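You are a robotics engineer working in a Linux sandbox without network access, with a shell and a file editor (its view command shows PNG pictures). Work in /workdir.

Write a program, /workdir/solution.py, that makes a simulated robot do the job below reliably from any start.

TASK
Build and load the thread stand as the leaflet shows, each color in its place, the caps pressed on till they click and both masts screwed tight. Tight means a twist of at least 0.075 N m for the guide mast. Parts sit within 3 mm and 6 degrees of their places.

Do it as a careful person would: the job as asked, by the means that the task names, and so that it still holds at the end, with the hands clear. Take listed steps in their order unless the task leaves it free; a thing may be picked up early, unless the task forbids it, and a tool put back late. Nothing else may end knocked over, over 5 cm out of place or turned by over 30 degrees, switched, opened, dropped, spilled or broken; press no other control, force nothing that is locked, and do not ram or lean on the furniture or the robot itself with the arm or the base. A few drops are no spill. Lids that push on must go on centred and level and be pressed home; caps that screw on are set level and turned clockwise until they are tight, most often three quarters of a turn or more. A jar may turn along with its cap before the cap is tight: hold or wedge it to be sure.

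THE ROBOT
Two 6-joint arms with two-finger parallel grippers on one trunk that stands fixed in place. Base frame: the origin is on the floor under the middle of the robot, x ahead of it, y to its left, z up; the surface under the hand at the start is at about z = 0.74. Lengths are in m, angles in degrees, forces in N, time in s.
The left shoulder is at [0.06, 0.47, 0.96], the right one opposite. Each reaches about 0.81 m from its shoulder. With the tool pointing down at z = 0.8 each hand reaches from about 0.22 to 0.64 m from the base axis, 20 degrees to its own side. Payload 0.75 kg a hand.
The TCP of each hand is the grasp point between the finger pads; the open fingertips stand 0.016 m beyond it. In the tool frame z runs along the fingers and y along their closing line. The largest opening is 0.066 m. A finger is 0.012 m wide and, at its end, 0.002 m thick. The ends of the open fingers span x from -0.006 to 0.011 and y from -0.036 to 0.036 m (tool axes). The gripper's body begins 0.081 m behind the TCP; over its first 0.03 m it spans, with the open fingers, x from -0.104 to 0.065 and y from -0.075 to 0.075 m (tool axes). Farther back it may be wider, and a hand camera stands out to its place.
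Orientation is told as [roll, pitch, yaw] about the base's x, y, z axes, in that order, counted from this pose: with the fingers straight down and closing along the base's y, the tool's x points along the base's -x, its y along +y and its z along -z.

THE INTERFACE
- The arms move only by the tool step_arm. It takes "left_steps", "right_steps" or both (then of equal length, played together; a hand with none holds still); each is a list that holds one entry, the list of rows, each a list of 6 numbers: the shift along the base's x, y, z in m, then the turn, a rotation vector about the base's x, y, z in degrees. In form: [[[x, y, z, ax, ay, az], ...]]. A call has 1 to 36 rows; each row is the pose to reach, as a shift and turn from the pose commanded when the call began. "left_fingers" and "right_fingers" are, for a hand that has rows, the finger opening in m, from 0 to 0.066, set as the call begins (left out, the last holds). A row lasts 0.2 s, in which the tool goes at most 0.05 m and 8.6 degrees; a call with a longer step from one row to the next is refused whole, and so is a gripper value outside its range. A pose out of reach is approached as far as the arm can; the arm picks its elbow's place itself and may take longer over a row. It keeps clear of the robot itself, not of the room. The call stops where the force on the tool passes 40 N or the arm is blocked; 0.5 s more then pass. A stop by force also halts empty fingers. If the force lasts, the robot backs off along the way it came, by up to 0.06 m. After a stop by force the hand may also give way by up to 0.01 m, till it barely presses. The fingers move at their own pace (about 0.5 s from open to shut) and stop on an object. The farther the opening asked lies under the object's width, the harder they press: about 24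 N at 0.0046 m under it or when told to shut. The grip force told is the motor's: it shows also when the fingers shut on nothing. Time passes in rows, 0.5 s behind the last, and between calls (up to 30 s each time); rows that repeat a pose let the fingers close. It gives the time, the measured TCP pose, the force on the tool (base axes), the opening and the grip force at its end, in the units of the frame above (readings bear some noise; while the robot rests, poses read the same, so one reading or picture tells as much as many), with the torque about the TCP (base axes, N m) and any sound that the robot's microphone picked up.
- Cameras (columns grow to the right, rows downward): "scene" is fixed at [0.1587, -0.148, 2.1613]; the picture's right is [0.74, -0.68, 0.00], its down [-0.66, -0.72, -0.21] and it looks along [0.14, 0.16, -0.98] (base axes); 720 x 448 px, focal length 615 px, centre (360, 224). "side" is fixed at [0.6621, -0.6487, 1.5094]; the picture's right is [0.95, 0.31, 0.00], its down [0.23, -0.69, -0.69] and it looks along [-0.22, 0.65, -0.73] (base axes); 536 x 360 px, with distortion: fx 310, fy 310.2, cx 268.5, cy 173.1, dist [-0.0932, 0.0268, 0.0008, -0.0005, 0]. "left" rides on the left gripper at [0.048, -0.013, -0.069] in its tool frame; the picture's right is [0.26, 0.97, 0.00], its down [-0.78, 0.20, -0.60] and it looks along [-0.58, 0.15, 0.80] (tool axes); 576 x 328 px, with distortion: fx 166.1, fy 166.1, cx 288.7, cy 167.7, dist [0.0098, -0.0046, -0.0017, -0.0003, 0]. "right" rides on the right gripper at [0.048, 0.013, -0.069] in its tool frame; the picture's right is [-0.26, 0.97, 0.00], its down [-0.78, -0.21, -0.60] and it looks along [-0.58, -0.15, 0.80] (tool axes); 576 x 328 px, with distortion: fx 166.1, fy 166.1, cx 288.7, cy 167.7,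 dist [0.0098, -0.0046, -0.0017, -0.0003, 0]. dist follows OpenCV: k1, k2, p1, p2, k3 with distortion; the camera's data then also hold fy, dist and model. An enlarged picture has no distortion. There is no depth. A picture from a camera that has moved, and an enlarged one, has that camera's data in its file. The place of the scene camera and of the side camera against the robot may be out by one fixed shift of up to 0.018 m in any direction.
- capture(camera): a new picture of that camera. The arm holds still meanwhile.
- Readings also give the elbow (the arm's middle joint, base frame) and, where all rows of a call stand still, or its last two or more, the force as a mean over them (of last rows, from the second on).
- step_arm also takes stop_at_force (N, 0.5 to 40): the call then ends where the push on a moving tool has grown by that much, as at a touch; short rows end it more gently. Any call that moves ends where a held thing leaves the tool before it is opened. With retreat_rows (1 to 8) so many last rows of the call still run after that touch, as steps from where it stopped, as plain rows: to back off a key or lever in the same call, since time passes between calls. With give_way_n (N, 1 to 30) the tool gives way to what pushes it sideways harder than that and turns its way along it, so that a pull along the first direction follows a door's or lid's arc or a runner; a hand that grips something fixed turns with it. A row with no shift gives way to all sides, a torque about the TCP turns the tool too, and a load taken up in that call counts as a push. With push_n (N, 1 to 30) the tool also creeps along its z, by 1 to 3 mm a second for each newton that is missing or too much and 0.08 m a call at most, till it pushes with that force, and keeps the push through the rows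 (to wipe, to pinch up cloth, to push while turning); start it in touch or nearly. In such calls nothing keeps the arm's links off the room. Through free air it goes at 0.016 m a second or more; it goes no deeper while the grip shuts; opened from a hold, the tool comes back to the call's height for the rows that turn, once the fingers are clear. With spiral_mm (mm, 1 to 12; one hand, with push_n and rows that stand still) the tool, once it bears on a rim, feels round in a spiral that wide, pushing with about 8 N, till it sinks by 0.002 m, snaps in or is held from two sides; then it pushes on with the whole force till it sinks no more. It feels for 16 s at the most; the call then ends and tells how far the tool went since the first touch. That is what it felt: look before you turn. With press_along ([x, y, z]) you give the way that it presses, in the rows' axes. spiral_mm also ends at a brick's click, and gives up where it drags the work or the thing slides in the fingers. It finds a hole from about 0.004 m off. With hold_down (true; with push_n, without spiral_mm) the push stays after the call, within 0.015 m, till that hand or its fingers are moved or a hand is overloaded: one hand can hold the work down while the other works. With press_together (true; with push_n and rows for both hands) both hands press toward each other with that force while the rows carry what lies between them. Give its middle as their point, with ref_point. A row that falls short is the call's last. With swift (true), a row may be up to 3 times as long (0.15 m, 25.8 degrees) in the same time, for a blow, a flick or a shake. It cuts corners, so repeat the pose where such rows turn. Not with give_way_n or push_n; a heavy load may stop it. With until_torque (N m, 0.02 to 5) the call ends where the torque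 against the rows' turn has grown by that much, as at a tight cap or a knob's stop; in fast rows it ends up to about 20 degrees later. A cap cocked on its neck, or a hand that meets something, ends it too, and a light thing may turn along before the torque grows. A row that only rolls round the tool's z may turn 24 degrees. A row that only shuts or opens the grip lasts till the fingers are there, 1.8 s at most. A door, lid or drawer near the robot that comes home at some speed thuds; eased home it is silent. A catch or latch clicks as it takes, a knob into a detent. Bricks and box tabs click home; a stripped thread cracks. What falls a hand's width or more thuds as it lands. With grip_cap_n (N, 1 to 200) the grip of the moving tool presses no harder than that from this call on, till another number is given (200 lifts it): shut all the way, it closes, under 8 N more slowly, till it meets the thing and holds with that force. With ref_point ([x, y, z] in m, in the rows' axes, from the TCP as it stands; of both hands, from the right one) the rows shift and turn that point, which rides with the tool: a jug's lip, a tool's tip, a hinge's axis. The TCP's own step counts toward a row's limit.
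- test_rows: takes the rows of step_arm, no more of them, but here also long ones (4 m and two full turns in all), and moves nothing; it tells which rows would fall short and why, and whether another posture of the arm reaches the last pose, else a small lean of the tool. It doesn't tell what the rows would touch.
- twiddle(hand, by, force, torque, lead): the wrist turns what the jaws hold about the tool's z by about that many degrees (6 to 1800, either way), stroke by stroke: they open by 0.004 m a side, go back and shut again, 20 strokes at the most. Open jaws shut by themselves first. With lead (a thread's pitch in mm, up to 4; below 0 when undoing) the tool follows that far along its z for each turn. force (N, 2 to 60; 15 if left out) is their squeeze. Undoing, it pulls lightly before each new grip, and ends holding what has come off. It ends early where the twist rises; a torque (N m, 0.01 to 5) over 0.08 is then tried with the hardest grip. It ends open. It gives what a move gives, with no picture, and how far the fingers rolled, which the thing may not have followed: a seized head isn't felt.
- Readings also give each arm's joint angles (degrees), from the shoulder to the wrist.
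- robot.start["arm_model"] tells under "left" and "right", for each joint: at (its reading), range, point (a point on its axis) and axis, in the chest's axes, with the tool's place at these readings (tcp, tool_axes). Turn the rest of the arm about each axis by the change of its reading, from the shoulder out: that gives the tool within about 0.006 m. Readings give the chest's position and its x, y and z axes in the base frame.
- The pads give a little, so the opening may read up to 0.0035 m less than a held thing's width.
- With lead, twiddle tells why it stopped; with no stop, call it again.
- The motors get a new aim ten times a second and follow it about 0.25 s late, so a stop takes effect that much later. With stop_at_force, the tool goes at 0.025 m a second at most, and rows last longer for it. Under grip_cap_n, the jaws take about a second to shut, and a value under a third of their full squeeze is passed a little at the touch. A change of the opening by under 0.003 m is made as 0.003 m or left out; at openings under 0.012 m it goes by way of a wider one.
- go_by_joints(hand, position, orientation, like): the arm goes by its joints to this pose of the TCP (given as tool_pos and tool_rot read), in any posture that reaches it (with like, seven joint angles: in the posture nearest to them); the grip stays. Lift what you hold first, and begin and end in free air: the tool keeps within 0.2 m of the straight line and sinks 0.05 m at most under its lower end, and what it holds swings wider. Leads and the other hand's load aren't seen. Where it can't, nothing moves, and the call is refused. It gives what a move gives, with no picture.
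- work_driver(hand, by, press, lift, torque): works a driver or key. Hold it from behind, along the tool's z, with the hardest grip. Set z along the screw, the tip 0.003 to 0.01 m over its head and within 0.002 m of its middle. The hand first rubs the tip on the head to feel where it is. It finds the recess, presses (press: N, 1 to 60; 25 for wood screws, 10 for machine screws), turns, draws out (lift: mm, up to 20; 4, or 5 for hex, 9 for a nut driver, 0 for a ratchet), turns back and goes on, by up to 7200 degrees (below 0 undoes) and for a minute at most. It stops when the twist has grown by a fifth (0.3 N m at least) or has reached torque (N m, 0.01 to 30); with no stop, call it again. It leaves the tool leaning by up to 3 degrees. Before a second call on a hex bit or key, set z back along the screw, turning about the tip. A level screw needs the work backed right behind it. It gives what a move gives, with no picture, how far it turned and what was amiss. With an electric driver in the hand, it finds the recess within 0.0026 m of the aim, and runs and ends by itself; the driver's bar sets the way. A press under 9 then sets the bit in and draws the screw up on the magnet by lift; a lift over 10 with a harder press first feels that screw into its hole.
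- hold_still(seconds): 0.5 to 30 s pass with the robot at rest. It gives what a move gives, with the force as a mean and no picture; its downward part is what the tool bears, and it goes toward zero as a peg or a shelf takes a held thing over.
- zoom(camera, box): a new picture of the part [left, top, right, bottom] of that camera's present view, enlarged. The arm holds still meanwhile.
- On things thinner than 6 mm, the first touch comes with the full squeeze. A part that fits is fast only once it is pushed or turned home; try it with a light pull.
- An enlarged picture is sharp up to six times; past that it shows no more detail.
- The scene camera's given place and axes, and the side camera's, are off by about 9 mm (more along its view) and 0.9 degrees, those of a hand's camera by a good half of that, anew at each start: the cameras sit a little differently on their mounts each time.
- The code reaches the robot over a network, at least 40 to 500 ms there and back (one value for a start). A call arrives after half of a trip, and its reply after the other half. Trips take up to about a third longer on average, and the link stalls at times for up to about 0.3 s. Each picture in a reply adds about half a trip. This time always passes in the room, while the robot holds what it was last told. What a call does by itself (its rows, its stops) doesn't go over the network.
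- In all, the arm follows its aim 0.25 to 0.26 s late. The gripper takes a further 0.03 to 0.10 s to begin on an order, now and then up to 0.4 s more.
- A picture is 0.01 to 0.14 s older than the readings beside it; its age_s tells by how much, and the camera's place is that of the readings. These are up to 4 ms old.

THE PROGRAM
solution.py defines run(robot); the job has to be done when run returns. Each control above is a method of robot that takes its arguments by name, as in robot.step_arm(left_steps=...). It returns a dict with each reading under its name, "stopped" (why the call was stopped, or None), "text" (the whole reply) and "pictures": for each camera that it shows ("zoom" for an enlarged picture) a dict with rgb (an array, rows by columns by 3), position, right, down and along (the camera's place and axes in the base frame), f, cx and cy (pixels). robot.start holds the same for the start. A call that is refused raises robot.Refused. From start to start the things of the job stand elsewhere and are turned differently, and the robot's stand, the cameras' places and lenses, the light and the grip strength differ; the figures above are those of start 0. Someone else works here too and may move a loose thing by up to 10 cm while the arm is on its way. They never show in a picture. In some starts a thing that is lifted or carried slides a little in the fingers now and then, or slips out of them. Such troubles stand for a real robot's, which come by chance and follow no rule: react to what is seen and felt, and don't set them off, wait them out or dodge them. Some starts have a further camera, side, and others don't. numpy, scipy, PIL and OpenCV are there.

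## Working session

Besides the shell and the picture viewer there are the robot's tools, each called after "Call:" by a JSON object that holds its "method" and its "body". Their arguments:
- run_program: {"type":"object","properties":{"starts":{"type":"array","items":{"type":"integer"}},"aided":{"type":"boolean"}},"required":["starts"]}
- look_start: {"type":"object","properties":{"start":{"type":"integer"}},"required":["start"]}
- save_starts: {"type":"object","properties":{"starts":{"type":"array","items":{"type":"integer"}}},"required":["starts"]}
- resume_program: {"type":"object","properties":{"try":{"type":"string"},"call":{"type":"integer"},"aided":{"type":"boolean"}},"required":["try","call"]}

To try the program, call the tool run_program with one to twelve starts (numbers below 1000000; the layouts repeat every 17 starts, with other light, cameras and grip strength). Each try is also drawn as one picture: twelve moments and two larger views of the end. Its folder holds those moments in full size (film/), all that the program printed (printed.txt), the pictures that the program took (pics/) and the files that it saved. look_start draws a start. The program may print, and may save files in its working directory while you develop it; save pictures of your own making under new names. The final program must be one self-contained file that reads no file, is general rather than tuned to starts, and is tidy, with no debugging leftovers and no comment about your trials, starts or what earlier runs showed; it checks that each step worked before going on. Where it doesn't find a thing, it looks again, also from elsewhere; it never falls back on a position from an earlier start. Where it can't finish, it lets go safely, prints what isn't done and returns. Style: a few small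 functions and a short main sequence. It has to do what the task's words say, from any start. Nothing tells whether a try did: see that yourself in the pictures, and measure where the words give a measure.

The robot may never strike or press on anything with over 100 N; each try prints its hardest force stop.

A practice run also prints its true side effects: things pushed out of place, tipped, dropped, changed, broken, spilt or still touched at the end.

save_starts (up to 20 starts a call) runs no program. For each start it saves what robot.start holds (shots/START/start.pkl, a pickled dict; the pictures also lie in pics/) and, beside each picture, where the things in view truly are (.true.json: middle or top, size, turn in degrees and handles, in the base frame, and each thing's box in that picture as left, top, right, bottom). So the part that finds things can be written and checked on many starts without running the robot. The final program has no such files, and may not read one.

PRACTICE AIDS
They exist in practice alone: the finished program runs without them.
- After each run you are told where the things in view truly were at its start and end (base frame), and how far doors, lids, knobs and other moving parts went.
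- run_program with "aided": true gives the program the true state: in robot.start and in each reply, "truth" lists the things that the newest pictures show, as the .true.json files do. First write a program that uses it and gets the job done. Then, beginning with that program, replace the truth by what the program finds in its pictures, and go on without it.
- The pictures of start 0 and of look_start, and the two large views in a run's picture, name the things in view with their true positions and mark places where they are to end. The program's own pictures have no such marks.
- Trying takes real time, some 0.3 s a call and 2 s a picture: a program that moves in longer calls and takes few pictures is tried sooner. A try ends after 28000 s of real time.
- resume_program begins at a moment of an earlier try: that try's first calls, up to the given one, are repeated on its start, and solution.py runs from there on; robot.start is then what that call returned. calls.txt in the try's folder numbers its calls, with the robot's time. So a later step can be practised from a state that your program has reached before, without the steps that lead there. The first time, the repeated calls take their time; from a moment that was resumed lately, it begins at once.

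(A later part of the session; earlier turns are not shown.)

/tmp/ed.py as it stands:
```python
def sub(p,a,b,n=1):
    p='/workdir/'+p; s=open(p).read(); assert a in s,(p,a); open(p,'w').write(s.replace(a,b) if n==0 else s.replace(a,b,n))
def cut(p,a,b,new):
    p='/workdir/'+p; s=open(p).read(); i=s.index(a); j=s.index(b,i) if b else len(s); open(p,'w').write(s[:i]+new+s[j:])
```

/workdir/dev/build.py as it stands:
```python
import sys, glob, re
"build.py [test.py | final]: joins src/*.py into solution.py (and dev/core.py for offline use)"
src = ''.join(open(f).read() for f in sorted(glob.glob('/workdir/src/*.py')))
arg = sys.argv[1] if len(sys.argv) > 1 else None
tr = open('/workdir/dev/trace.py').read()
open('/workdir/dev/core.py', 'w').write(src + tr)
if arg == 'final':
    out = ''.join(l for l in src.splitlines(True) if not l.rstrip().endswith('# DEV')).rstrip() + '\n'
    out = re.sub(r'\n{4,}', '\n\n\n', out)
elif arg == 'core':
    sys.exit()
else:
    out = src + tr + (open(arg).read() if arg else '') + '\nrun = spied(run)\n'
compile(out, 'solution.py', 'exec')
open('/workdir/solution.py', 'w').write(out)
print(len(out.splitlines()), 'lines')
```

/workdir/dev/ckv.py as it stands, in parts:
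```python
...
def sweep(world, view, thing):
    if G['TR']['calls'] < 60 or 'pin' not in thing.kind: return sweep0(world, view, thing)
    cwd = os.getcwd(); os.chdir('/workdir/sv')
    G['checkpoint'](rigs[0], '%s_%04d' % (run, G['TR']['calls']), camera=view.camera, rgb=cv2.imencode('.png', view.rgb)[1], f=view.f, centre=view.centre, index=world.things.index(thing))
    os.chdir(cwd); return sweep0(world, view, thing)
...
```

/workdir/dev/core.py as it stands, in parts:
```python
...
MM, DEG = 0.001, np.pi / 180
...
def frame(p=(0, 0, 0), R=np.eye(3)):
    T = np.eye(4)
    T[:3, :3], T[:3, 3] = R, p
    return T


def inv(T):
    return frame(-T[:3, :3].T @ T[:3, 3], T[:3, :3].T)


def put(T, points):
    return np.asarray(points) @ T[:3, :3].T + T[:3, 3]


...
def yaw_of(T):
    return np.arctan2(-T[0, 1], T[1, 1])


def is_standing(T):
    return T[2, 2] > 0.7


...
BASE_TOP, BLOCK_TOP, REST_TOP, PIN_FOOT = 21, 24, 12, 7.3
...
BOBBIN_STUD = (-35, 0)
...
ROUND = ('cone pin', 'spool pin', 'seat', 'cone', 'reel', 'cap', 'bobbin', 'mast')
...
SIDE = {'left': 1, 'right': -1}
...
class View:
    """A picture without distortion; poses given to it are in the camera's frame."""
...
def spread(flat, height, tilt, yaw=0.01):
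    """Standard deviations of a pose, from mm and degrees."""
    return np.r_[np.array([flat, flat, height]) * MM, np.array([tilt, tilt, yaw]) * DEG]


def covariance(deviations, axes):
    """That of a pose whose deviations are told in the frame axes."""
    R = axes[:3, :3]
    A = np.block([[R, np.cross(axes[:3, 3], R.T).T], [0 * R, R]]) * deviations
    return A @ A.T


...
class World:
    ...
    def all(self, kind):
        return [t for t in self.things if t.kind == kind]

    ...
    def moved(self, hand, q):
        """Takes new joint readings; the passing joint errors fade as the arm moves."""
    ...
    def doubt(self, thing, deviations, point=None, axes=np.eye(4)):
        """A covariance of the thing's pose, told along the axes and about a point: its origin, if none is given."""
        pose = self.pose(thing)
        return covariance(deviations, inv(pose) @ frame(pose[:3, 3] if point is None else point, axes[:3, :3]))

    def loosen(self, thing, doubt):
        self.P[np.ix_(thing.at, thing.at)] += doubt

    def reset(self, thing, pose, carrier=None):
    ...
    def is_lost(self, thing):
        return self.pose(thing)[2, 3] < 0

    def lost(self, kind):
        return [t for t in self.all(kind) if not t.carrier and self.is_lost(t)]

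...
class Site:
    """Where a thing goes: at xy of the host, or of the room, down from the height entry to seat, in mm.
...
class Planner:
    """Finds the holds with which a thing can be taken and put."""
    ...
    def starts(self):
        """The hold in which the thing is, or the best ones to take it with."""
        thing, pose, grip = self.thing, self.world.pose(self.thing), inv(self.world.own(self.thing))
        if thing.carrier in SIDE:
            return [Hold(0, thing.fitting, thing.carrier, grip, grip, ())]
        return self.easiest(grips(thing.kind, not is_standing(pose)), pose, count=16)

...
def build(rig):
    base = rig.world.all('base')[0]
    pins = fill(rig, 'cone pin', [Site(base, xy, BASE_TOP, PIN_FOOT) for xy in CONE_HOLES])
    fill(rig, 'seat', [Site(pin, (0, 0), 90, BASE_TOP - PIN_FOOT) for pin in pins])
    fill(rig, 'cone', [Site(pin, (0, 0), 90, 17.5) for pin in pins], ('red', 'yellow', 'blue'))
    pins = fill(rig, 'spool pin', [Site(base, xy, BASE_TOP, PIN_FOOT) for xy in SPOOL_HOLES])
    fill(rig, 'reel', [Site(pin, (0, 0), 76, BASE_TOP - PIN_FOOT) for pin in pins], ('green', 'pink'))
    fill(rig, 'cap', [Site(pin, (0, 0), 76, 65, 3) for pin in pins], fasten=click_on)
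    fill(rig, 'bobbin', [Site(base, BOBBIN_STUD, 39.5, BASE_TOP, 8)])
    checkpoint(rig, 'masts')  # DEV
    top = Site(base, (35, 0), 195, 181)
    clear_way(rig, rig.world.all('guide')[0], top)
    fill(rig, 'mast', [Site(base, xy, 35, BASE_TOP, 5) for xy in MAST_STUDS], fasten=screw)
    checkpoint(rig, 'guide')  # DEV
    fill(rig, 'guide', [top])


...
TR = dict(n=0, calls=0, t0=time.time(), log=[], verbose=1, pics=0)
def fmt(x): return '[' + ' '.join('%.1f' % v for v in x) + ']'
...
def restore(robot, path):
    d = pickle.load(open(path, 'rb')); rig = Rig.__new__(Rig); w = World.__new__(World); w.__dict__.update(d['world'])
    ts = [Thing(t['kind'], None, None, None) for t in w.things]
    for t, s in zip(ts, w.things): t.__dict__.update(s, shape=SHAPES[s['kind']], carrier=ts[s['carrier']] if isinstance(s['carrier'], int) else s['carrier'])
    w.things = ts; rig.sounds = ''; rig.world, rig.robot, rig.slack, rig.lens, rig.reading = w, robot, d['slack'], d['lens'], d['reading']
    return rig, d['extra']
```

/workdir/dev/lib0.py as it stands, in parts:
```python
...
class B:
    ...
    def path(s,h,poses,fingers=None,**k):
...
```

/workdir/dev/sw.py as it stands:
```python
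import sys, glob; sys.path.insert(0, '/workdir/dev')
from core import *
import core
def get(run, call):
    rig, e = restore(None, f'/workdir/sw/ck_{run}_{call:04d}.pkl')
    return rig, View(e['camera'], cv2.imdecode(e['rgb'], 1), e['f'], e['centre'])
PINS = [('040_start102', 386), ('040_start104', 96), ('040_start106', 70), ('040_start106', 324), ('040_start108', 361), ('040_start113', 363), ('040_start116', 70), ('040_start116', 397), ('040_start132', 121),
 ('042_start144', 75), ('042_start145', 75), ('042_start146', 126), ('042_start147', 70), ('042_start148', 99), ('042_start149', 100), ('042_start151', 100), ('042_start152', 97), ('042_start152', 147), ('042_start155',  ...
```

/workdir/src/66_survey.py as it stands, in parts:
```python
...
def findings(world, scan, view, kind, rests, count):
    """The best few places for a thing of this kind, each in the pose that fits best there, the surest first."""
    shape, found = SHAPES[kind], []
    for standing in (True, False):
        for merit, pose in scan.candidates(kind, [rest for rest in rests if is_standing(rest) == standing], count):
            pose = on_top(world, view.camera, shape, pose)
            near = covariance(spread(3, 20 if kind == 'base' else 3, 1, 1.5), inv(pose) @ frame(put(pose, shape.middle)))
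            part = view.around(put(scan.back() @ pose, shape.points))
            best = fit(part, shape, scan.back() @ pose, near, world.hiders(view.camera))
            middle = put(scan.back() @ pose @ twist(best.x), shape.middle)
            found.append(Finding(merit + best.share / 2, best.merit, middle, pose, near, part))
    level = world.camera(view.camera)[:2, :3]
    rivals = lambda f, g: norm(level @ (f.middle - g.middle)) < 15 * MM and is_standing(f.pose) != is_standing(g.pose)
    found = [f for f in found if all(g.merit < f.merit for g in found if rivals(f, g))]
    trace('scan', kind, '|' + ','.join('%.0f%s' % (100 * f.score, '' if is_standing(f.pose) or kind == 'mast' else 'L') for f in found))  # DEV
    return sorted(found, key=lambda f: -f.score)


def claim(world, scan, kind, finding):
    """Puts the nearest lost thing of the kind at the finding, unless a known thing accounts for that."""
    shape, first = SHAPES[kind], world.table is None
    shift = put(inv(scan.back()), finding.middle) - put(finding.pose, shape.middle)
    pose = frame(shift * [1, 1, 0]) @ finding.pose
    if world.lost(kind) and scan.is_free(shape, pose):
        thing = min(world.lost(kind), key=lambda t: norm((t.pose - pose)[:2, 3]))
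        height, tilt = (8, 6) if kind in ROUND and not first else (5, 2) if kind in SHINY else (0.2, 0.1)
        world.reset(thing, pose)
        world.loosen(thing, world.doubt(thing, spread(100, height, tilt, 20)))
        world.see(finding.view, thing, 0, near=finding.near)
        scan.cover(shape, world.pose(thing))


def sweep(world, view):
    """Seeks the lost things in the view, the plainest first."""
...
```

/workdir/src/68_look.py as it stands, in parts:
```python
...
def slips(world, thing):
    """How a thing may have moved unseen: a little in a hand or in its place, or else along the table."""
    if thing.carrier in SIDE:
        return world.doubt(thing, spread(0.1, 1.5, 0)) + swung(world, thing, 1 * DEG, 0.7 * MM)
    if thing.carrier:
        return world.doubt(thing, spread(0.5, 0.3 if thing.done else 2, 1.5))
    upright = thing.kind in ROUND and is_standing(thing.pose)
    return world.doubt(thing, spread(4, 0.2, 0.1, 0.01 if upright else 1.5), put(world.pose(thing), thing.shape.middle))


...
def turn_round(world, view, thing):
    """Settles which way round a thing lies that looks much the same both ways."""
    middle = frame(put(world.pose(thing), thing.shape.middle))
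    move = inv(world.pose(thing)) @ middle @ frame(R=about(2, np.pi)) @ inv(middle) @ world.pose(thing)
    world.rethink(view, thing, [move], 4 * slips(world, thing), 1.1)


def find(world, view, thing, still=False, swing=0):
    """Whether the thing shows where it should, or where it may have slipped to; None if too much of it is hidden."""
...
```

```bash
cd /workdir; tail -12 dev/cks.py; grep -n "Trying\|== leg" runs/047_start157/trace.txt | tail -9 | cut -c1-120; grep -n "^#" runs/047_start157/trace.txt | tail -12 | cut -c1-120; nproc
(python dev/cks.py 047_start166 420 &  python dev/ck.py 047_start157 462 & wait); ls sw | grep 047; ls runs/047_start157/*.pkl
```

```text
G['Rig'].__init__ = hook
sweep0 = G['sweep']
def sweep(world, view):
    cwd = os.getcwd(); os.chdir('/workdir/sw')
    G['checkpoint'](rigs[0], '%s_%04d' % (run, G['TR']['calls']), camera=view.camera, rgb=cv2.imencode('.png', view.rgb)[1], f=view.f, centre=view.centre)
    os.chdir(cwd); return sweep0(world, view)
G['sweep'] = sweep
os.chdir('/tmp'); fake = Fake()
main = G['run'].__closure__[0].cell_contents
with contextlib.redirect_stdout(open('/tmp/ck_%s_%d.txt' % (run, upto), 'w')):
    try: main(fake)
    except Stop: pass
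481:#403 == leg cap right cost 1.3 goal  t654
487:#412 == leg cap right cost 0.7 goal held t674
518:#431 == leg bobbin right cost 4.1 goal  t701
522:Trying again, as the bobbin is not where it was.
534:Trying again, as no hand can bring the bobbin to its place.
543:Trying again, as no hand can bring the bobbin to its place.
552:Trying again, as no hand can bring the bobbin to its place.
561:Trying again, as no hand can bring the bobbin to its place.
570:Trying again, as no hand can bring the bobbin to its place.
498:#418 over [-0.0 0.8 20.2]
499:#419 read [-0.7 -0.1 2.1] [2.3 2.4 3.3]
505:#421 seen [-0.5 -0.1 1.9] entry 11
506:#422 press 4.0  [-1.5 -2.2 -2.3] [-4.0 -3.1 7.7]
507:#423 press 5.5  [1.5 0.8 -2.2] [-10.8 -10.2 8.2]
508:#424 press 7.0  [-0.2 1.0 -2.5] [2.6 2.8 13.2]
509:#425 press 8.5  [-0.7 -0.4 -2.7] [5.7 5.2 14.9]
510:#426 TEXT ['heard: snap']
511:#426 press 10.0 snap [-1.3 -1.3 -3.3] [-5.7 -5.5 12.9]
517:#431 left cap [0.1 -0.1 -0.6] tilt [0.0 -0.0]
518:#431 == leg bobbin right cost 4.1 goal  t701
530:#446 scan bobbin |127,76,59,52,87L,86L,82L
2
CK 462 call 462
resume at call 462
ck_040_start108_0474.pkl
ck_047_start166_0011.pkl
ck_047_start166_0299.pkl
ck_047_start166_0312.pkl
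ck_047_start166_0323.pkl
ck_047_start166_0333.pkl
ck_047_start166_0350.pkl
ck_047_start166_0360.pkl
ck_047_start166_0376.pkl
ck_047_start166_0387.pkl
ck_047_start166_0397.pkl
ck_047_start166_0408.pkl
ck_047_start166_0418.pkl
runs/047_start157/ck_462.pkl
runs/047_start157/log.pkl
```

```bash
cd /workdir; cat > /tmp/e2.py <<'EOF'
exec(open('/tmp/ed.py').read())
sub('src/50_world.py', '''        """A covariance of the thing's pose, told along the axes and about a point: its origin, if none is given."""
        pose = self.pose(thing)
        return covariance(deviations, inv(pose) @ frame(pose[:3, 3] if point is None else point, axes[:3, :3]))
''', '''        """A covariance of the thing's pose, told along the axes and about a point: its origin, if none is given.

        The spin of a round thing is left out, as nothing tells it.
        """
        pose, kept = self.pose(thing), np.diag([1] * 5 + [thing.kind not in ROUND])
        return kept @ covariance(deviations, inv(pose) @ frame(pose[:3, 3] if point is None else point, axes[:3, :3])) @ kept
''')
sub('src/80_job.py', "top = Site(base, (35, 0), 195, 181)", "top = Site(base, (35, 0), 196, 182)")
EOF
python /tmp/e2.py; python dev/build.py core; sed -n 518,536p runs/047_start157/trace.txt | cut -c1-140; cat > /tmp/t157.py <<'EOF'
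import sys; sys.path.insert(0,'/workdir/dev')
from core import *
rig,e=restore(None,'/workdir/runs/047_start157/ck_462.pkl'); w=rig.world
for t in w.things: print(t, t.carrier, fmt(put(w.pose(t),t.shape.middle)/MM), 'yaw %.0f'%(yaw_of(w.pose(t))/DEG), t.done)
b=w.all('bobbin')[0]; site=Site(w.all('base')[0], BOBBIN_STUD, 39.5, BASE_TOP, 8)
p=Planner(w,b); st=p.starts(); print(len(st))
for t in w.things:
    if t.carrier or t is b: continue
    keep=w.things; w.things=[x for x in keep if x is not t]
    st=Planner(w,b).starts(); w.things=keep
    print('without',t,len(st),[ '%.1f'%h.cost for h in st[:3]])
EOF
python /tmp/t157.py
```

```text
#431 == leg bobbin right cost 4.1 goal  t701
   see 338 #433 r bobbin n272 sh 0.70 sur 1.7 d[-1.5 -0.2 -0.9] r[-0.0 -0.2 -0.9]
   see 339 #435 r bobbin n295 sh 0.01 sur 0.5 d[-1.3 -0.1 0.2] r[0.0 -0.0 0.1]
   see 340 #435 r bobbin n295 sh 0.01 sur 0.6 d[-1.5 -0.2 0.4] r[0.0 -0.0 0.0]
Trying again, as the bobbin is not where it was.
   see 341 #446 s base n287 sh 0.83 sur 0.9 d[0.7 0.6 2.5] r[-0.0 0.1 -0.0]
   see 342 #446 s guide n220 sh 0.99 sur 0.1 d[-0.1 -0.0 0.2] r[-0.0 -0.0 -0.0]
   see 343 #446 s block n150 sh 0.73 sur 0.8 d[-0.8 -0.6 -2.0] r[-0.0 0.0 0.5] MOVED 26
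   see 344 #446 s mast n140 sh 0.66 sur 0.7 d[0.3 -0.0 -0.1] r[-0.0 -0.2 0.0]
   see 345 #446 s mast n140 sh 0.45 sur 0.3 d[1.1 -0.1 -0.2] r[-0.0 -0.0 -0.0]
   see 346 #446 s bobbin n63 sh 0.06 sur 0.4 d[1.2 -0.8 -0.0] r[-0.0 0.0 -0.0]
   see 347 #446 s bobbin n63 sh 0.06 sur 0.1 d[1.3 -0.8 -0.0] r[-0.0 0.0 0.0]
#446 scan bobbin |127,76,59,52,87L,86L,82L
   see 348 #446 s bobbin n63 sh 0.81 sur 0.3 d[-0.3 -0.0 1.1] r[-0.1 0.2 0.0]
   see 349 #448 r base n201 sh 0.83 sur 0.9 d[-0.4 -0.2 0.9] r[-0.0 0.1 -0.1]
   see 350 #450 r bobbin n174 sh 0.75 sur 1.1 d[1.5 0.1 -2.6] r[0.6 -1.8 0.2]
Trying again, as no hand can bring the bobbin to its place.
   see 351 #460 s base n287 sh 0.83 sur 0.8 d[0.7 0.6 2.4] r[-0.0 0.1 0.0]
   see 352 #460 s guide n220 sh 0.99 sur 0.0 d[-0.1 -0.0 0.1] r[-0.0 -0.0 -0.0]
base None [474.5 -4.0 759.3] yaw 179 False
leaflet None [821.5 -2.2 872.5] yaw -5 False
guide None [616.0 -15.7 757.1] yaw 10 False
block None [472.6 -275.8 751.6] yaw -4 False
cap spool pin [508.2 -74.8 818.6] yaw -8 True
cap spool pin [509.7 65.9 818.8] yaw 14 True
red cone cone pin [440.0 -73.8 799.4] yaw -31 True
yellow cone cone pin [440.0 -4.0 799.5] yaw -61 True
blue cone cone pin [440.9 65.6 799.4] yaw -39 True
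seat cone pin [439.8 -73.6 776.6] yaw -8 True
seat cone pin [440.1 -4.0 776.7] yaw 59 True
seat cone pin [440.7 65.8 776.6] yaw -53 True
green reel spool pin [508.4 -75.2 785.7] yaw -38 True
pink reel spool pin [509.7 66.5 785.9] yaw 29 True
mast None [590.8 -262.2 749.6] yaw 76 False
mast None [326.3 -409.6 752.4] yaw 111 False
bobbin None [672.2 -157.1 746.1] yaw 2 False
rests None [615.9 -16.2 746.9] yaw 10 False
cone pin base [440.7 65.3 791.6] yaw 59 True
cone pin base [439.9 -3.7 791.6] yaw 52 True
cone pin base [439.5 -73.5 791.5] yaw 37 True
spool pin base [510.3 65.6 784.2] yaw 74 True
spool pin base [508.2 -74.7 784.2] yaw -8 True
0
without base 0 []
without leaflet 0 []
without guide 3 ['1.4', '1.5', '5.4']
without block 0 []
without mast 0 []
without mast 0 []
without rests 0 []
```

View /workdir/runs/047_start157/film.png

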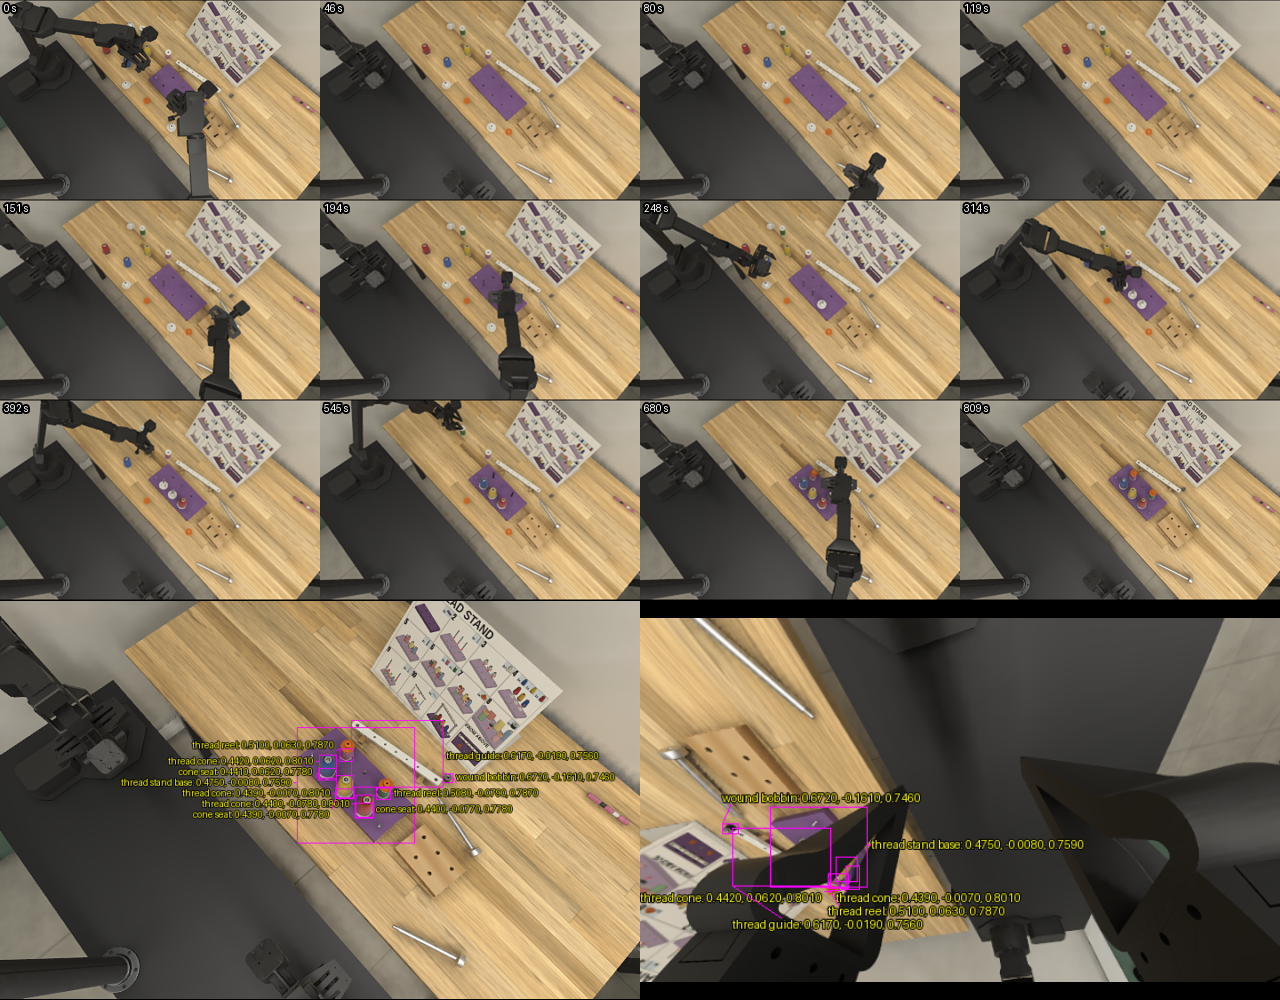

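```bash
cd /workdir; sed -i "s/if G\['TR'\]\['calls'\] < 60 or 'pin' not in thing.kind: return/if G['TR']['calls'] < 60 or thing.kind == 'base': return/" dev/ckv.py; python dev/ckv.py 047_start166 470; ls sv | tr '\n' ' '; cat dev/sv_all.py; ls sw | tr '\n' ' '
```

```text
ck_040_start104_0101.pkl ck_040_start104_0103.pkl ck_042_start145_0079.pkl ck_042_start147_0074.pkl ck_042_start147_0088.pkl ck_042_start148_0104.pkl ck_042_start149_0104.pkl ck_042_start151_0104.pkl ck_042_start152_0101.pkl ck_042_start155_0084.pkl ck_047_start166_0224.pkl ck_047_start166_0226.pkl ck_047_start166_0229.pkl ck_047_start166_0336.pkl ck_047_start166_0338.pkl ck_047_start166_0340.pkl ck_047_start166_0362.pkl ck_047_start166_0364.pkl ck_047_start166_0366.pkl "runs the present close look on the saved moments"
import sys, glob, time; sys.path.insert(0, '/workdir/dev')
from core import *
import core, io, contextlib
core.TR['draw'] = 0
tiles = []
for f in sorted(glob.glob('/workdir/sv/ck_*.pkl')):
  for new in (0, 1):
    rig, e = restore(None, f); w = rig.world
    v = View(e['camera'], cv2.imdecode(e['rgb'], 1), e['f'], e['centre']); t = w.things[e['index']]
    before = fmt(put(w.pose(t), t.shape.middle) / MM), 'up %.2f' % w.pose(t)[2, 2]
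    out = io.StringIO(); t0 = time.time()
    with contextlib.redirect_stdout(out):
        for moves in list(likenesses(w, t))[0 if new else -1:]:
            w.rethink(v, t, moves, 4 * slips(w, t), 1.1)
        ok = find(w, v, t)
    print(f[-17:-4], new, before, ok, fmt(put(w.pose(t), t.shape.middle) / MM), 'up %.2f' % w.pose(t)[2, 2], '%.1fs' % (time.time() - t0), [l[-60:] for l in out.getvalue().splitlines()][-1:])
  C = inv(w.camera(v.camera)) @ w.pose(t); im = v.rgb.copy()
  for p in v.outline(t.shape, C, w.hiders(v.camera, t), 5)[1]: cv2.circle(im, tuple(int(c) for c in p * 16), 14, (0, 255, 0), -1, cv2.LINE_AA, 4)
  im = cv2.resize(im, (432, 246), interpolation=cv2.INTER_AREA)
  cv2.putText(im, f[-12:-4], (4, 16), 0, .55, (0, 255, 255), 1, cv2.LINE_AA); tiles.append(im[..., ::-1])
tiles += [0 * tiles[0]] * (-len(tiles) % 3)
cv2.imwrite('/tmp/sv.png', np.vstack([np.hstack(tiles[i:i + 3]) for i in range(0, len(tiles), 3)]))
ck_040_start102_0011.pkl ck_040_start102_0263.pkl ck_040_start102_0386.pkl ck_040_start103_0011.pkl ck_040_start103_0194.pkl ck_040_start103_0246.pkl ck_040_start103_0260.pkl ck_040_start103_0274.pkl ck_040_start103_0288.pkl ck_040_start103_0302.pkl ck_040_start103_0316.pkl ck_040_start103_0494.pkl ck_040_start104_0011.pkl ck_040_start104_0096.pkl ck_040_start105_0011.pkl ck_040_start105_0197.pkl ck_040_start105_0283.pkl ck_040_start105_0432.pkl ck_040_start105_0612.pkl ck_040_start106_0011.pkl ck_040_start106_0070.pkl ck_040_start106_0324.pkl ck_040_start108_0011.pkl ck_040_start108_0182.pkl ck_040_start108_0254.pkl ck_040_start108_0361.pkl ck_040_start108_0474.pkl ck_040_start113_0011.pkl ck_040_start113_0203.pkl ck_040_start113_0363.pkl ck_040_start115_0011.pkl ck_040_start115_0149.pkl ck_040_start115_0251.pkl ck_040_start115_0276.pkl ck_040_start116_0011.pkl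 ck_040_start116_0070.pkl ck_040_start116_0397.pkl ck_040_start118_0011.pkl ck_040_start118_0267.pkl ck_040_start118_0512.pkl ck_040_start132_0011.pkl ck_040_start132_0121.pkl ck_040_start135_0011.pkl ck_040_start135_0142.pkl ck_040_start135_0420.pkl ck_040_start135_0447.pkl ck_040_start135_0579.pkl ck_042_start144_0011.pkl ck_042_start144_0075.pkl ck_042_start144_0168.pkl ck_042_start144_0300.pkl ck_042_start144_0422.pkl ck_042_start145_0011.pkl ck_042_start145_0075.pkl ck_042_start146_0011.pkl ck_042_start146_0126.pkl ck_042_start147_0011.pkl ck_042_start147_0070.pkl ck_042_start148_0011.pkl ck_042_start148_0099.pkl ck_042_start149_0011.pkl ck_042_start149_0100.pkl ck_042_start149_0400.pkl ck_042_start151_0011.pkl ck_042_start151_0100.pkl ck_042_start152_0011.pkl ck_042_start152_0097.pkl ck_042_start152_0147.pkl ck_042_start152_0165.pkl ck_042_start154_0011.pkl ck_042_start154_0217.pkl ck_042_start154_0231.pkl ck_042_start154_0245.pkl ck_042_start154_0259.pkl ck_042_start154_0273.pkl ck_042_start154_0287.pkl ck_042_start154_0372.pkl ck_042_start155_0011.pkl ck_042_start155_0079.pkl ck_047_start166_0011.pkl ck_047_start166_0299.pkl ck_047_start166_0312.pkl ck_047_start166_0323.pkl ck_047_start166_0333.pkl ck_047_start166_0350.pkl ck_047_start166_0360.pkl ck_047_start166_0376.pkl ck_047_start166_0387.pkl ck_047_start166_0397.pkl ck_047_start166_0408.pkl ck_047_start166_0418.pkl 
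```

```bash
cd /workdir; cat > /tmp/e3.py <<'EOF'
exec(open('/tmp/ed.py').read())
sub('src/66_survey.py', '''            near = covariance(spread(3, 20 if kind == 'base' else 3, 1, 1.5), inv(pose) @ frame(put(pose, shape.middle)))
''', '''            leans = not standing and world.table is not None and shape.radius < 50 * MM
            play = spread(4, 4, 12, 6) if leans else spread(3, 20 if kind == 'base' else 3, 1, 1.5)
            near = covariance(play, inv(pose) @ frame(put(pose, shape.middle)))
''')
sub('src/66_survey.py', "height, tilt = (8, 6) if kind", "height, tilt = (8, 12) if kind")
sub('src/68_look.py', '''    upright = thing.kind in ROUND and is_standing(thing.pose)
    return world.doubt(thing, spread(4, 0.2, 0.1, 0.01 if upright else 1.5), put(world.pose(thing), thing.shape.middle))
''', '''    play = spread(4, 0.2, 0.1, 1.5) if is_standing(thing.pose) else spread(4, 2, 4, 4)
    return world.doubt(thing, play, put(world.pose(thing), thing.shape.middle))
''')
EOF
cp -r src /tmp/src_pre_lean; python /tmp/e3.py; python dev/build.py core
cat > dev/lean.py <<'EOF'
"166: sweep of each saved view, then the close looks"
import sys, time; sys.path.insert(0, '/workdir/dev')
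from sw import *
import io, contextlib
core.TR['draw'] = 0
def show(w, t): return fmt(put(w.pose(t), t.shape.middle) / MM) + ' pitch %.0f yaw %.0f' % (np.arcsin(w.pose(t)[2, 2]) / DEG, np.arctan2(*w.pose(t)[1::-1, 2]) / DEG)
for call in [int(a) for a in sys.argv[1:]]:
  for close in (336, 338, 340):
    rig, v = get('047_start166', call); w = rig.world
    t = w.lost('cone')[0]; out = io.StringIO(); t0 = time.time()
    with contextlib.redirect_stdout(out): sweep(w, v)
    if close == 336: print(call, v.camera, [l[5:] for l in out.getvalue().splitlines()][-2:], show(w, t), '%.0fs' % (time.time() - t0))
    if w.is_lost(t): break
    r2, e = restore(None, '/workdir/sv/ck_047_start166_%04d.pkl' % close)
    for hand in SIDE: w.moved(hand, r2.world.q[hand]); w.width[hand] = r2.world.width[hand]
    v = View(e['camera'], cv2.imdecode(e['rgb'], 1), e['f'], e['centre']); out = io.StringIO()
    with contextlib.redirect_stdout(out): turn_round(w, v, t); ok = find(w, v, t)
    print('    ', close, ok, show(w, t), [l[14:] for l in out.getvalue().splitlines()])
EOF
python dev/lean.py 299 312 323 333 360 376 397 408
```

```text
299 scene ['an cone |62,116L,62L,56L', 'e 1 #0 s cone n100 sh 0.78 sur 2.8 d[-18.4 6.7 2.8] r[10.6 22.8 -3.0]'] [513.3 173.7 760.2] pitch -28 yaw 80 5s
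     336 True [511.9 172.5 766.0] pitch -27 yaw 80 ['cone n221 sh 0.85 sur 1.4 d[-4.4 1.2 -3.7] r[0.2 -0.7 -0.0]']
     338 True [512.2 172.3 765.3] pitch -28 yaw 80 ['cone n173 sh 0.82 sur 1.3 d[-3.9 1.5 -3.8] r[0.6 -0.2 -0.0]']
     340 True [512.1 172.2 765.4] pitch -28 yaw 79 ['cone n247 sh 0.66 sur 1.4 d[-5.2 0.7 -3.6] r[0.7 0.7 -0.0]']
312 left ['an cone |43,43,37,38,92L,58L,63L,58L,64L', 'e 7 #0 l cone n134 sh 0.75 sur 2.7 d[-20.0 3.6 1.9] r[5.8 21.6 -1.6]'] [511.3 172.8 765.7] pitch -27 yaw 80 15s
     336 True [511.6 172.9 765.9] pitch -27 yaw 80 ['cone n218 sh 0.85 sur 0.2 d[-0.5 -0.3 0.0] r[0.2 0.2 -0.0]']
     338 True [511.3 172.9 765.7] pitch -27 yaw 80 [' cone n173 sh 0.82 sur 0.3 d[-0.1 -0.1 -0.1] r[0.6 0.7 -0.0]']
     340 True [512.1 172.6 765.8] pitch -27 yaw 80 [' cone n249 sh 0.68 sur 0.5 d[-1.3 -0.9 0.2] r[0.7 1.2 -0.0]']
323 right ['an cone |51,44,46,46,44,80L,55L,54L,49L,56L', 'an cone |51,44,46,46,44,80L,55L,54L,49L,56L'] [582.5 200.4 -8115.1] pitch 89 yaw 36 5s
333 right ['an cone |76,54,52,44,104L,92L,77L,74L,66L', 'e 13 #0 r cone n57 sh 0.58 sur 1.8 d[-8.9 -1.7 3.8] r[-3.4 17.4 0.9]'] [527.3 185.1 756.0] pitch -23 yaw 47 5s
     336 False [527.3 185.1 756.0] pitch -23 yaw 47 [' cone n189 sh 0.14 sur 2.0 d[-0.4 -1.6 -1.8] r[-2.2 6.6 0.0] MOVED 49', ' cone n202 sh 0.39 sur 2.6 d[-9.2 -4.9 -14.4] r[-12.8 17.4 -0.0] MOVED 594']
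     338 False [527.3 185.1 756.0] pitch -23 yaw 47 [' cone n127 sh 0.31 sur 6.6 d[0.0 10.7 15.6] r[11.0 14.0 0.2] MOVED 363', ' cone n148 sh 0.40 sur 2.7 d[-0.7 -19.4 -7.5] r[-22.0 10.3 0.0] MOVED 720']
     340 True [512.7 172.8 765.3] pitch -29 yaw 79 [' cone n188 sh 0.05 sur 0.8 d[-0.7 0.1 0.7] r[2.9 -0.0 -0.0]', ' cone n248 sh 0.66 sur 3.5 d[-7.3 -13.8 -16.9] r[-27.8 9.3 -0.0] MOVED 1224']
360 left ['an cone |67,44,46,46,117L,68L,62L,69L,53L', 'e 22 #0 l cone n144 sh 0.74 sur 3.0 d[-19.6 6.4 2.5] r[10.2 22.1 -2.9]'] [510.6 172.9 765.0] pitch -27 yaw 80 4s
     336 True [511.3 172.6 765.5] pitch -27 yaw 80 [' cone n221 sh 0.85 sur 0.5 d[-0.9 -0.7 -0.3] r[0.5 -0.1 -0.0]']
     338 True [510.9 172.7 765.3] pitch -28 yaw 80 [' cone n173 sh 0.82 sur 0.4 d[-0.5 -0.5 -0.5] r[1.0 0.4 -0.0]']
     340 True [511.9 172.3 765.6] pitch -28 yaw 80 [' cone n247 sh 0.66 sur 0.7 d[-1.7 -1.4 -0.3] r[1.1 1.2 -0.0]']
376 left ['an cone |57,53,44,46,48,109L,60L,66L,63L,74L', 'e 28 #0 l cone n149 sh 0.78 sur 3.1 d[-20.3 6.6 2.6] r[10.5 22.8 -2.9]'] [511.9 172.8 765.3] pitch -28 yaw 80 8s
     336 True [511.7 172.3 765.7] pitch -28 yaw 80 [' cone n221 sh 0.85 sur 0.4 d[-0.2 0.4 -0.3] r[0.2 -0.8 -0.0]']
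     338 True [511.6 172.5 765.1] pitch -28 yaw 80 [' cone n173 sh 0.82 sur 0.2 d[0.2 0.6 -0.5] r[0.7 -0.3 -0.0]']
     340 True [512.6 172.3 765.8] pitch -28 yaw 80 [' cone n247 sh 0.66 sur 0.4 d[-1.0 -0.2 -0.3] r[0.8 0.7 -0.0]']
397 right ['an cone |69,53,43,39,43,121L,90L,76L,75L,75L', 'e 34 #0 r cone n56 sh 0.98 sur 2.6 d[-18.3 -7.7 -0.1] r[-4.7 22.4 1.1]'] [529.8 168.3 765.3] pitch -24 yaw 47 3s
     336 True [511.8 172.5 765.7] pitch -28 yaw 80 [' cone n185 sh 0.32 sur 4.1 d[2.1 1.8 5.1] r[-9.9 17.6 -0.8]', ' cone n219 sh 0.85 sur 3.0 d[-1.1 -0.6 -4.0] r[-29.0 6.9 -1.2] MOVED 13']
     338 False [529.8 168.3 765.3] pitch -24 yaw 47 [' cone n151 sh 0.36 sur 3.2 d[0.3 1.9 -0.1] r[-13.9 11.9 -1.3]', ' cone n163 sh 0.45 sur 2.5 d[0.9 -1.2 0.1] r[-22.8 9.5 -0.9] MOVED 4']
     340 True [513.2 172.6 765.5] pitch -30 yaw 79 [' cone n249 sh 0.64 sur 4.9 d[-1.9 -0.8 -3.8] r[-27.8 8.3 -2.7] MOVED 8']
408 left ['an cone |58,58,54,58,114L,86L,82L,86L,76L', 'e 42 #0 l cone n120 sh 0.86 sur 3.6 d[-20.6 9.1 3.2] r[14.6 23.2 -4.1]'] [510.5 172.9 765.3] pitch -28 yaw 81 7s
     336 True [511.3 171.9 765.7] pitch -28 yaw 80 [' cone n221 sh 0.85 sur 0.5 d[-0.0 -0.5 -0.2] r[1.0 -0.9 -0.0]']
     338 True [511.1 172.0 765.3] pitch -28 yaw 80 [' cone n173 sh 0.81 sur 0.5 d[0.4 -0.3 -0.3] r[1.4 -0.4 -0.0]']
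     340 True [512.0 171.7 766.1] pitch -28 yaw 80 [' cone n248 sh 0.67 sur 0.7 d[-0.8 -1.2 -0.1] r[1.5 0.3 -0.0]']
```

```bash
cd /workdir; cp /tmp/src_pre_lean/68_look.py src/68_look.py; cat > /tmp/cmp.sh <<'EOF'
tag=$1
python dev/sw_all.py pins > /tmp/pins_$tag.txt 2>&1 &
python dev/sw_all.py rest > /tmp/rest_$tag.txt 2>&1; wait
cp /tmp/sw_pins.png /tmp/sw_pins_$tag.png; cp /tmp/sw_rest.png /tmp/sw_rest_$tag.png
EOF
python dev/build.py core; time bash /tmp/cmp.sh new; cat /tmp/pins_new.txt | cut -c1-200
```

```text
102 386 scene ['spool pin |116,60,55,54,88L,78L,78L,88L,56L'] [('spool pin', '[450.9 -52.5 796.3]', 'up 1.00')]
104 96 scene ['cone pin |84,77,61,72,83L,80L,56L,61L,76L'] [('cone pin', '[517.3 -63.2 -8131.3]', 'up 0.99')]
106 70 scene ['cone pin |67,55,55,58,53,132L,59L,58L,45L,57L'] [('cone pin', '[374.7 -57.3 751.0]', 'up -0.00')]
106 324 scene ['spool pin |66,61,64,102L,81L,63L,62L'] [('spool pin', '[484.6 -165.1 744.3]', 'up 0.02')]
108 361 scene ['spool pin |61,61,60,59,66,110L,55L,55L,58L,54L'] [('spool pin', '[432.1 -74.0 768.3]', 'up 0.08')]
113 363 scene ['spool pin |69,60,65,59,55,111L,86L,69L,75L,72L'] [('spool pin', '[438.5 -197.7 774.5]', 'up 0.16')]
116 70 scene ['cone pin |74,68,61,73,73,111L,95L,82L,92L,78L'] [('cone pin', '[558.6 -218.5 766.5]', 'up 0.07')]
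116 397 scene ['spool pin |109,73,73,62,62,80L,90L,75L,73L,71L'] [('spool pin', '[491.6 -175.7 798.3]', 'up 1.00')]
132 121 scene ['cone pin |71,70,63,62,102L,68L,63L,74L,57L'] [('cone pin', '[556.6 -274.5 744.5]', 'up 0.02')]
144 75 scene ['cone pin |112,66,22,64L,49L,51L'] [('cone pin', '[511.7 -298.8 805.6]', 'up 1.00')]
145 75 scene ['cone pin |72,73,61,35,45,104L,48L,76L,45L,42L'] [('cone pin', '[574.5 -91.0 737.1]', 'up -0.09')]
146 126 scene ['cone pin |106,67,61,63,61,82L,78L,73L,68L'] [('cone pin', '[501.4 -174.6 806.3]', 'up 1.00')]
147 70 scene ['cone pin |68,55,51,47,49,102L,75L,76L,69L,75L'] [('cone pin', '[559.5 -22.7 736.1]', 'up -0.13')]
148 99 scene ['cone pin |58,63,60,55,52,120L,70L,72L,56L,63L'] [('cone pin', '[569.0 -152.1 741.1]', 'up 0.01')]
149 100 scene ['cone pin |74,58,45,127L,76L,47L'] [('cone pin', '[559.9 -236.8 743.6]', 'up 0.08')]
151 100 scene ['cone pin |62,63,60,56,106L,73L,68L,54L'] [('cone pin', '[564.7 -98.0 746.6]', 'up 0.03')]
152 97 scene ['cone pin |67,68,61,62,58,106L,77L,76L,52L,77L'] [('cone pin', '[551.2 -365.4 775.4]', 'up 0.06')]
152 147 scene [] []
155 79 scene ['cone pin |56,59,56,55,95L,96L,88L,61L'] [('cone pin', '[499.3 -206.6 770.2]', 'up 0.04')]
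real	2m20.300s
user	3m11.315s
sys	0m2.663s
```

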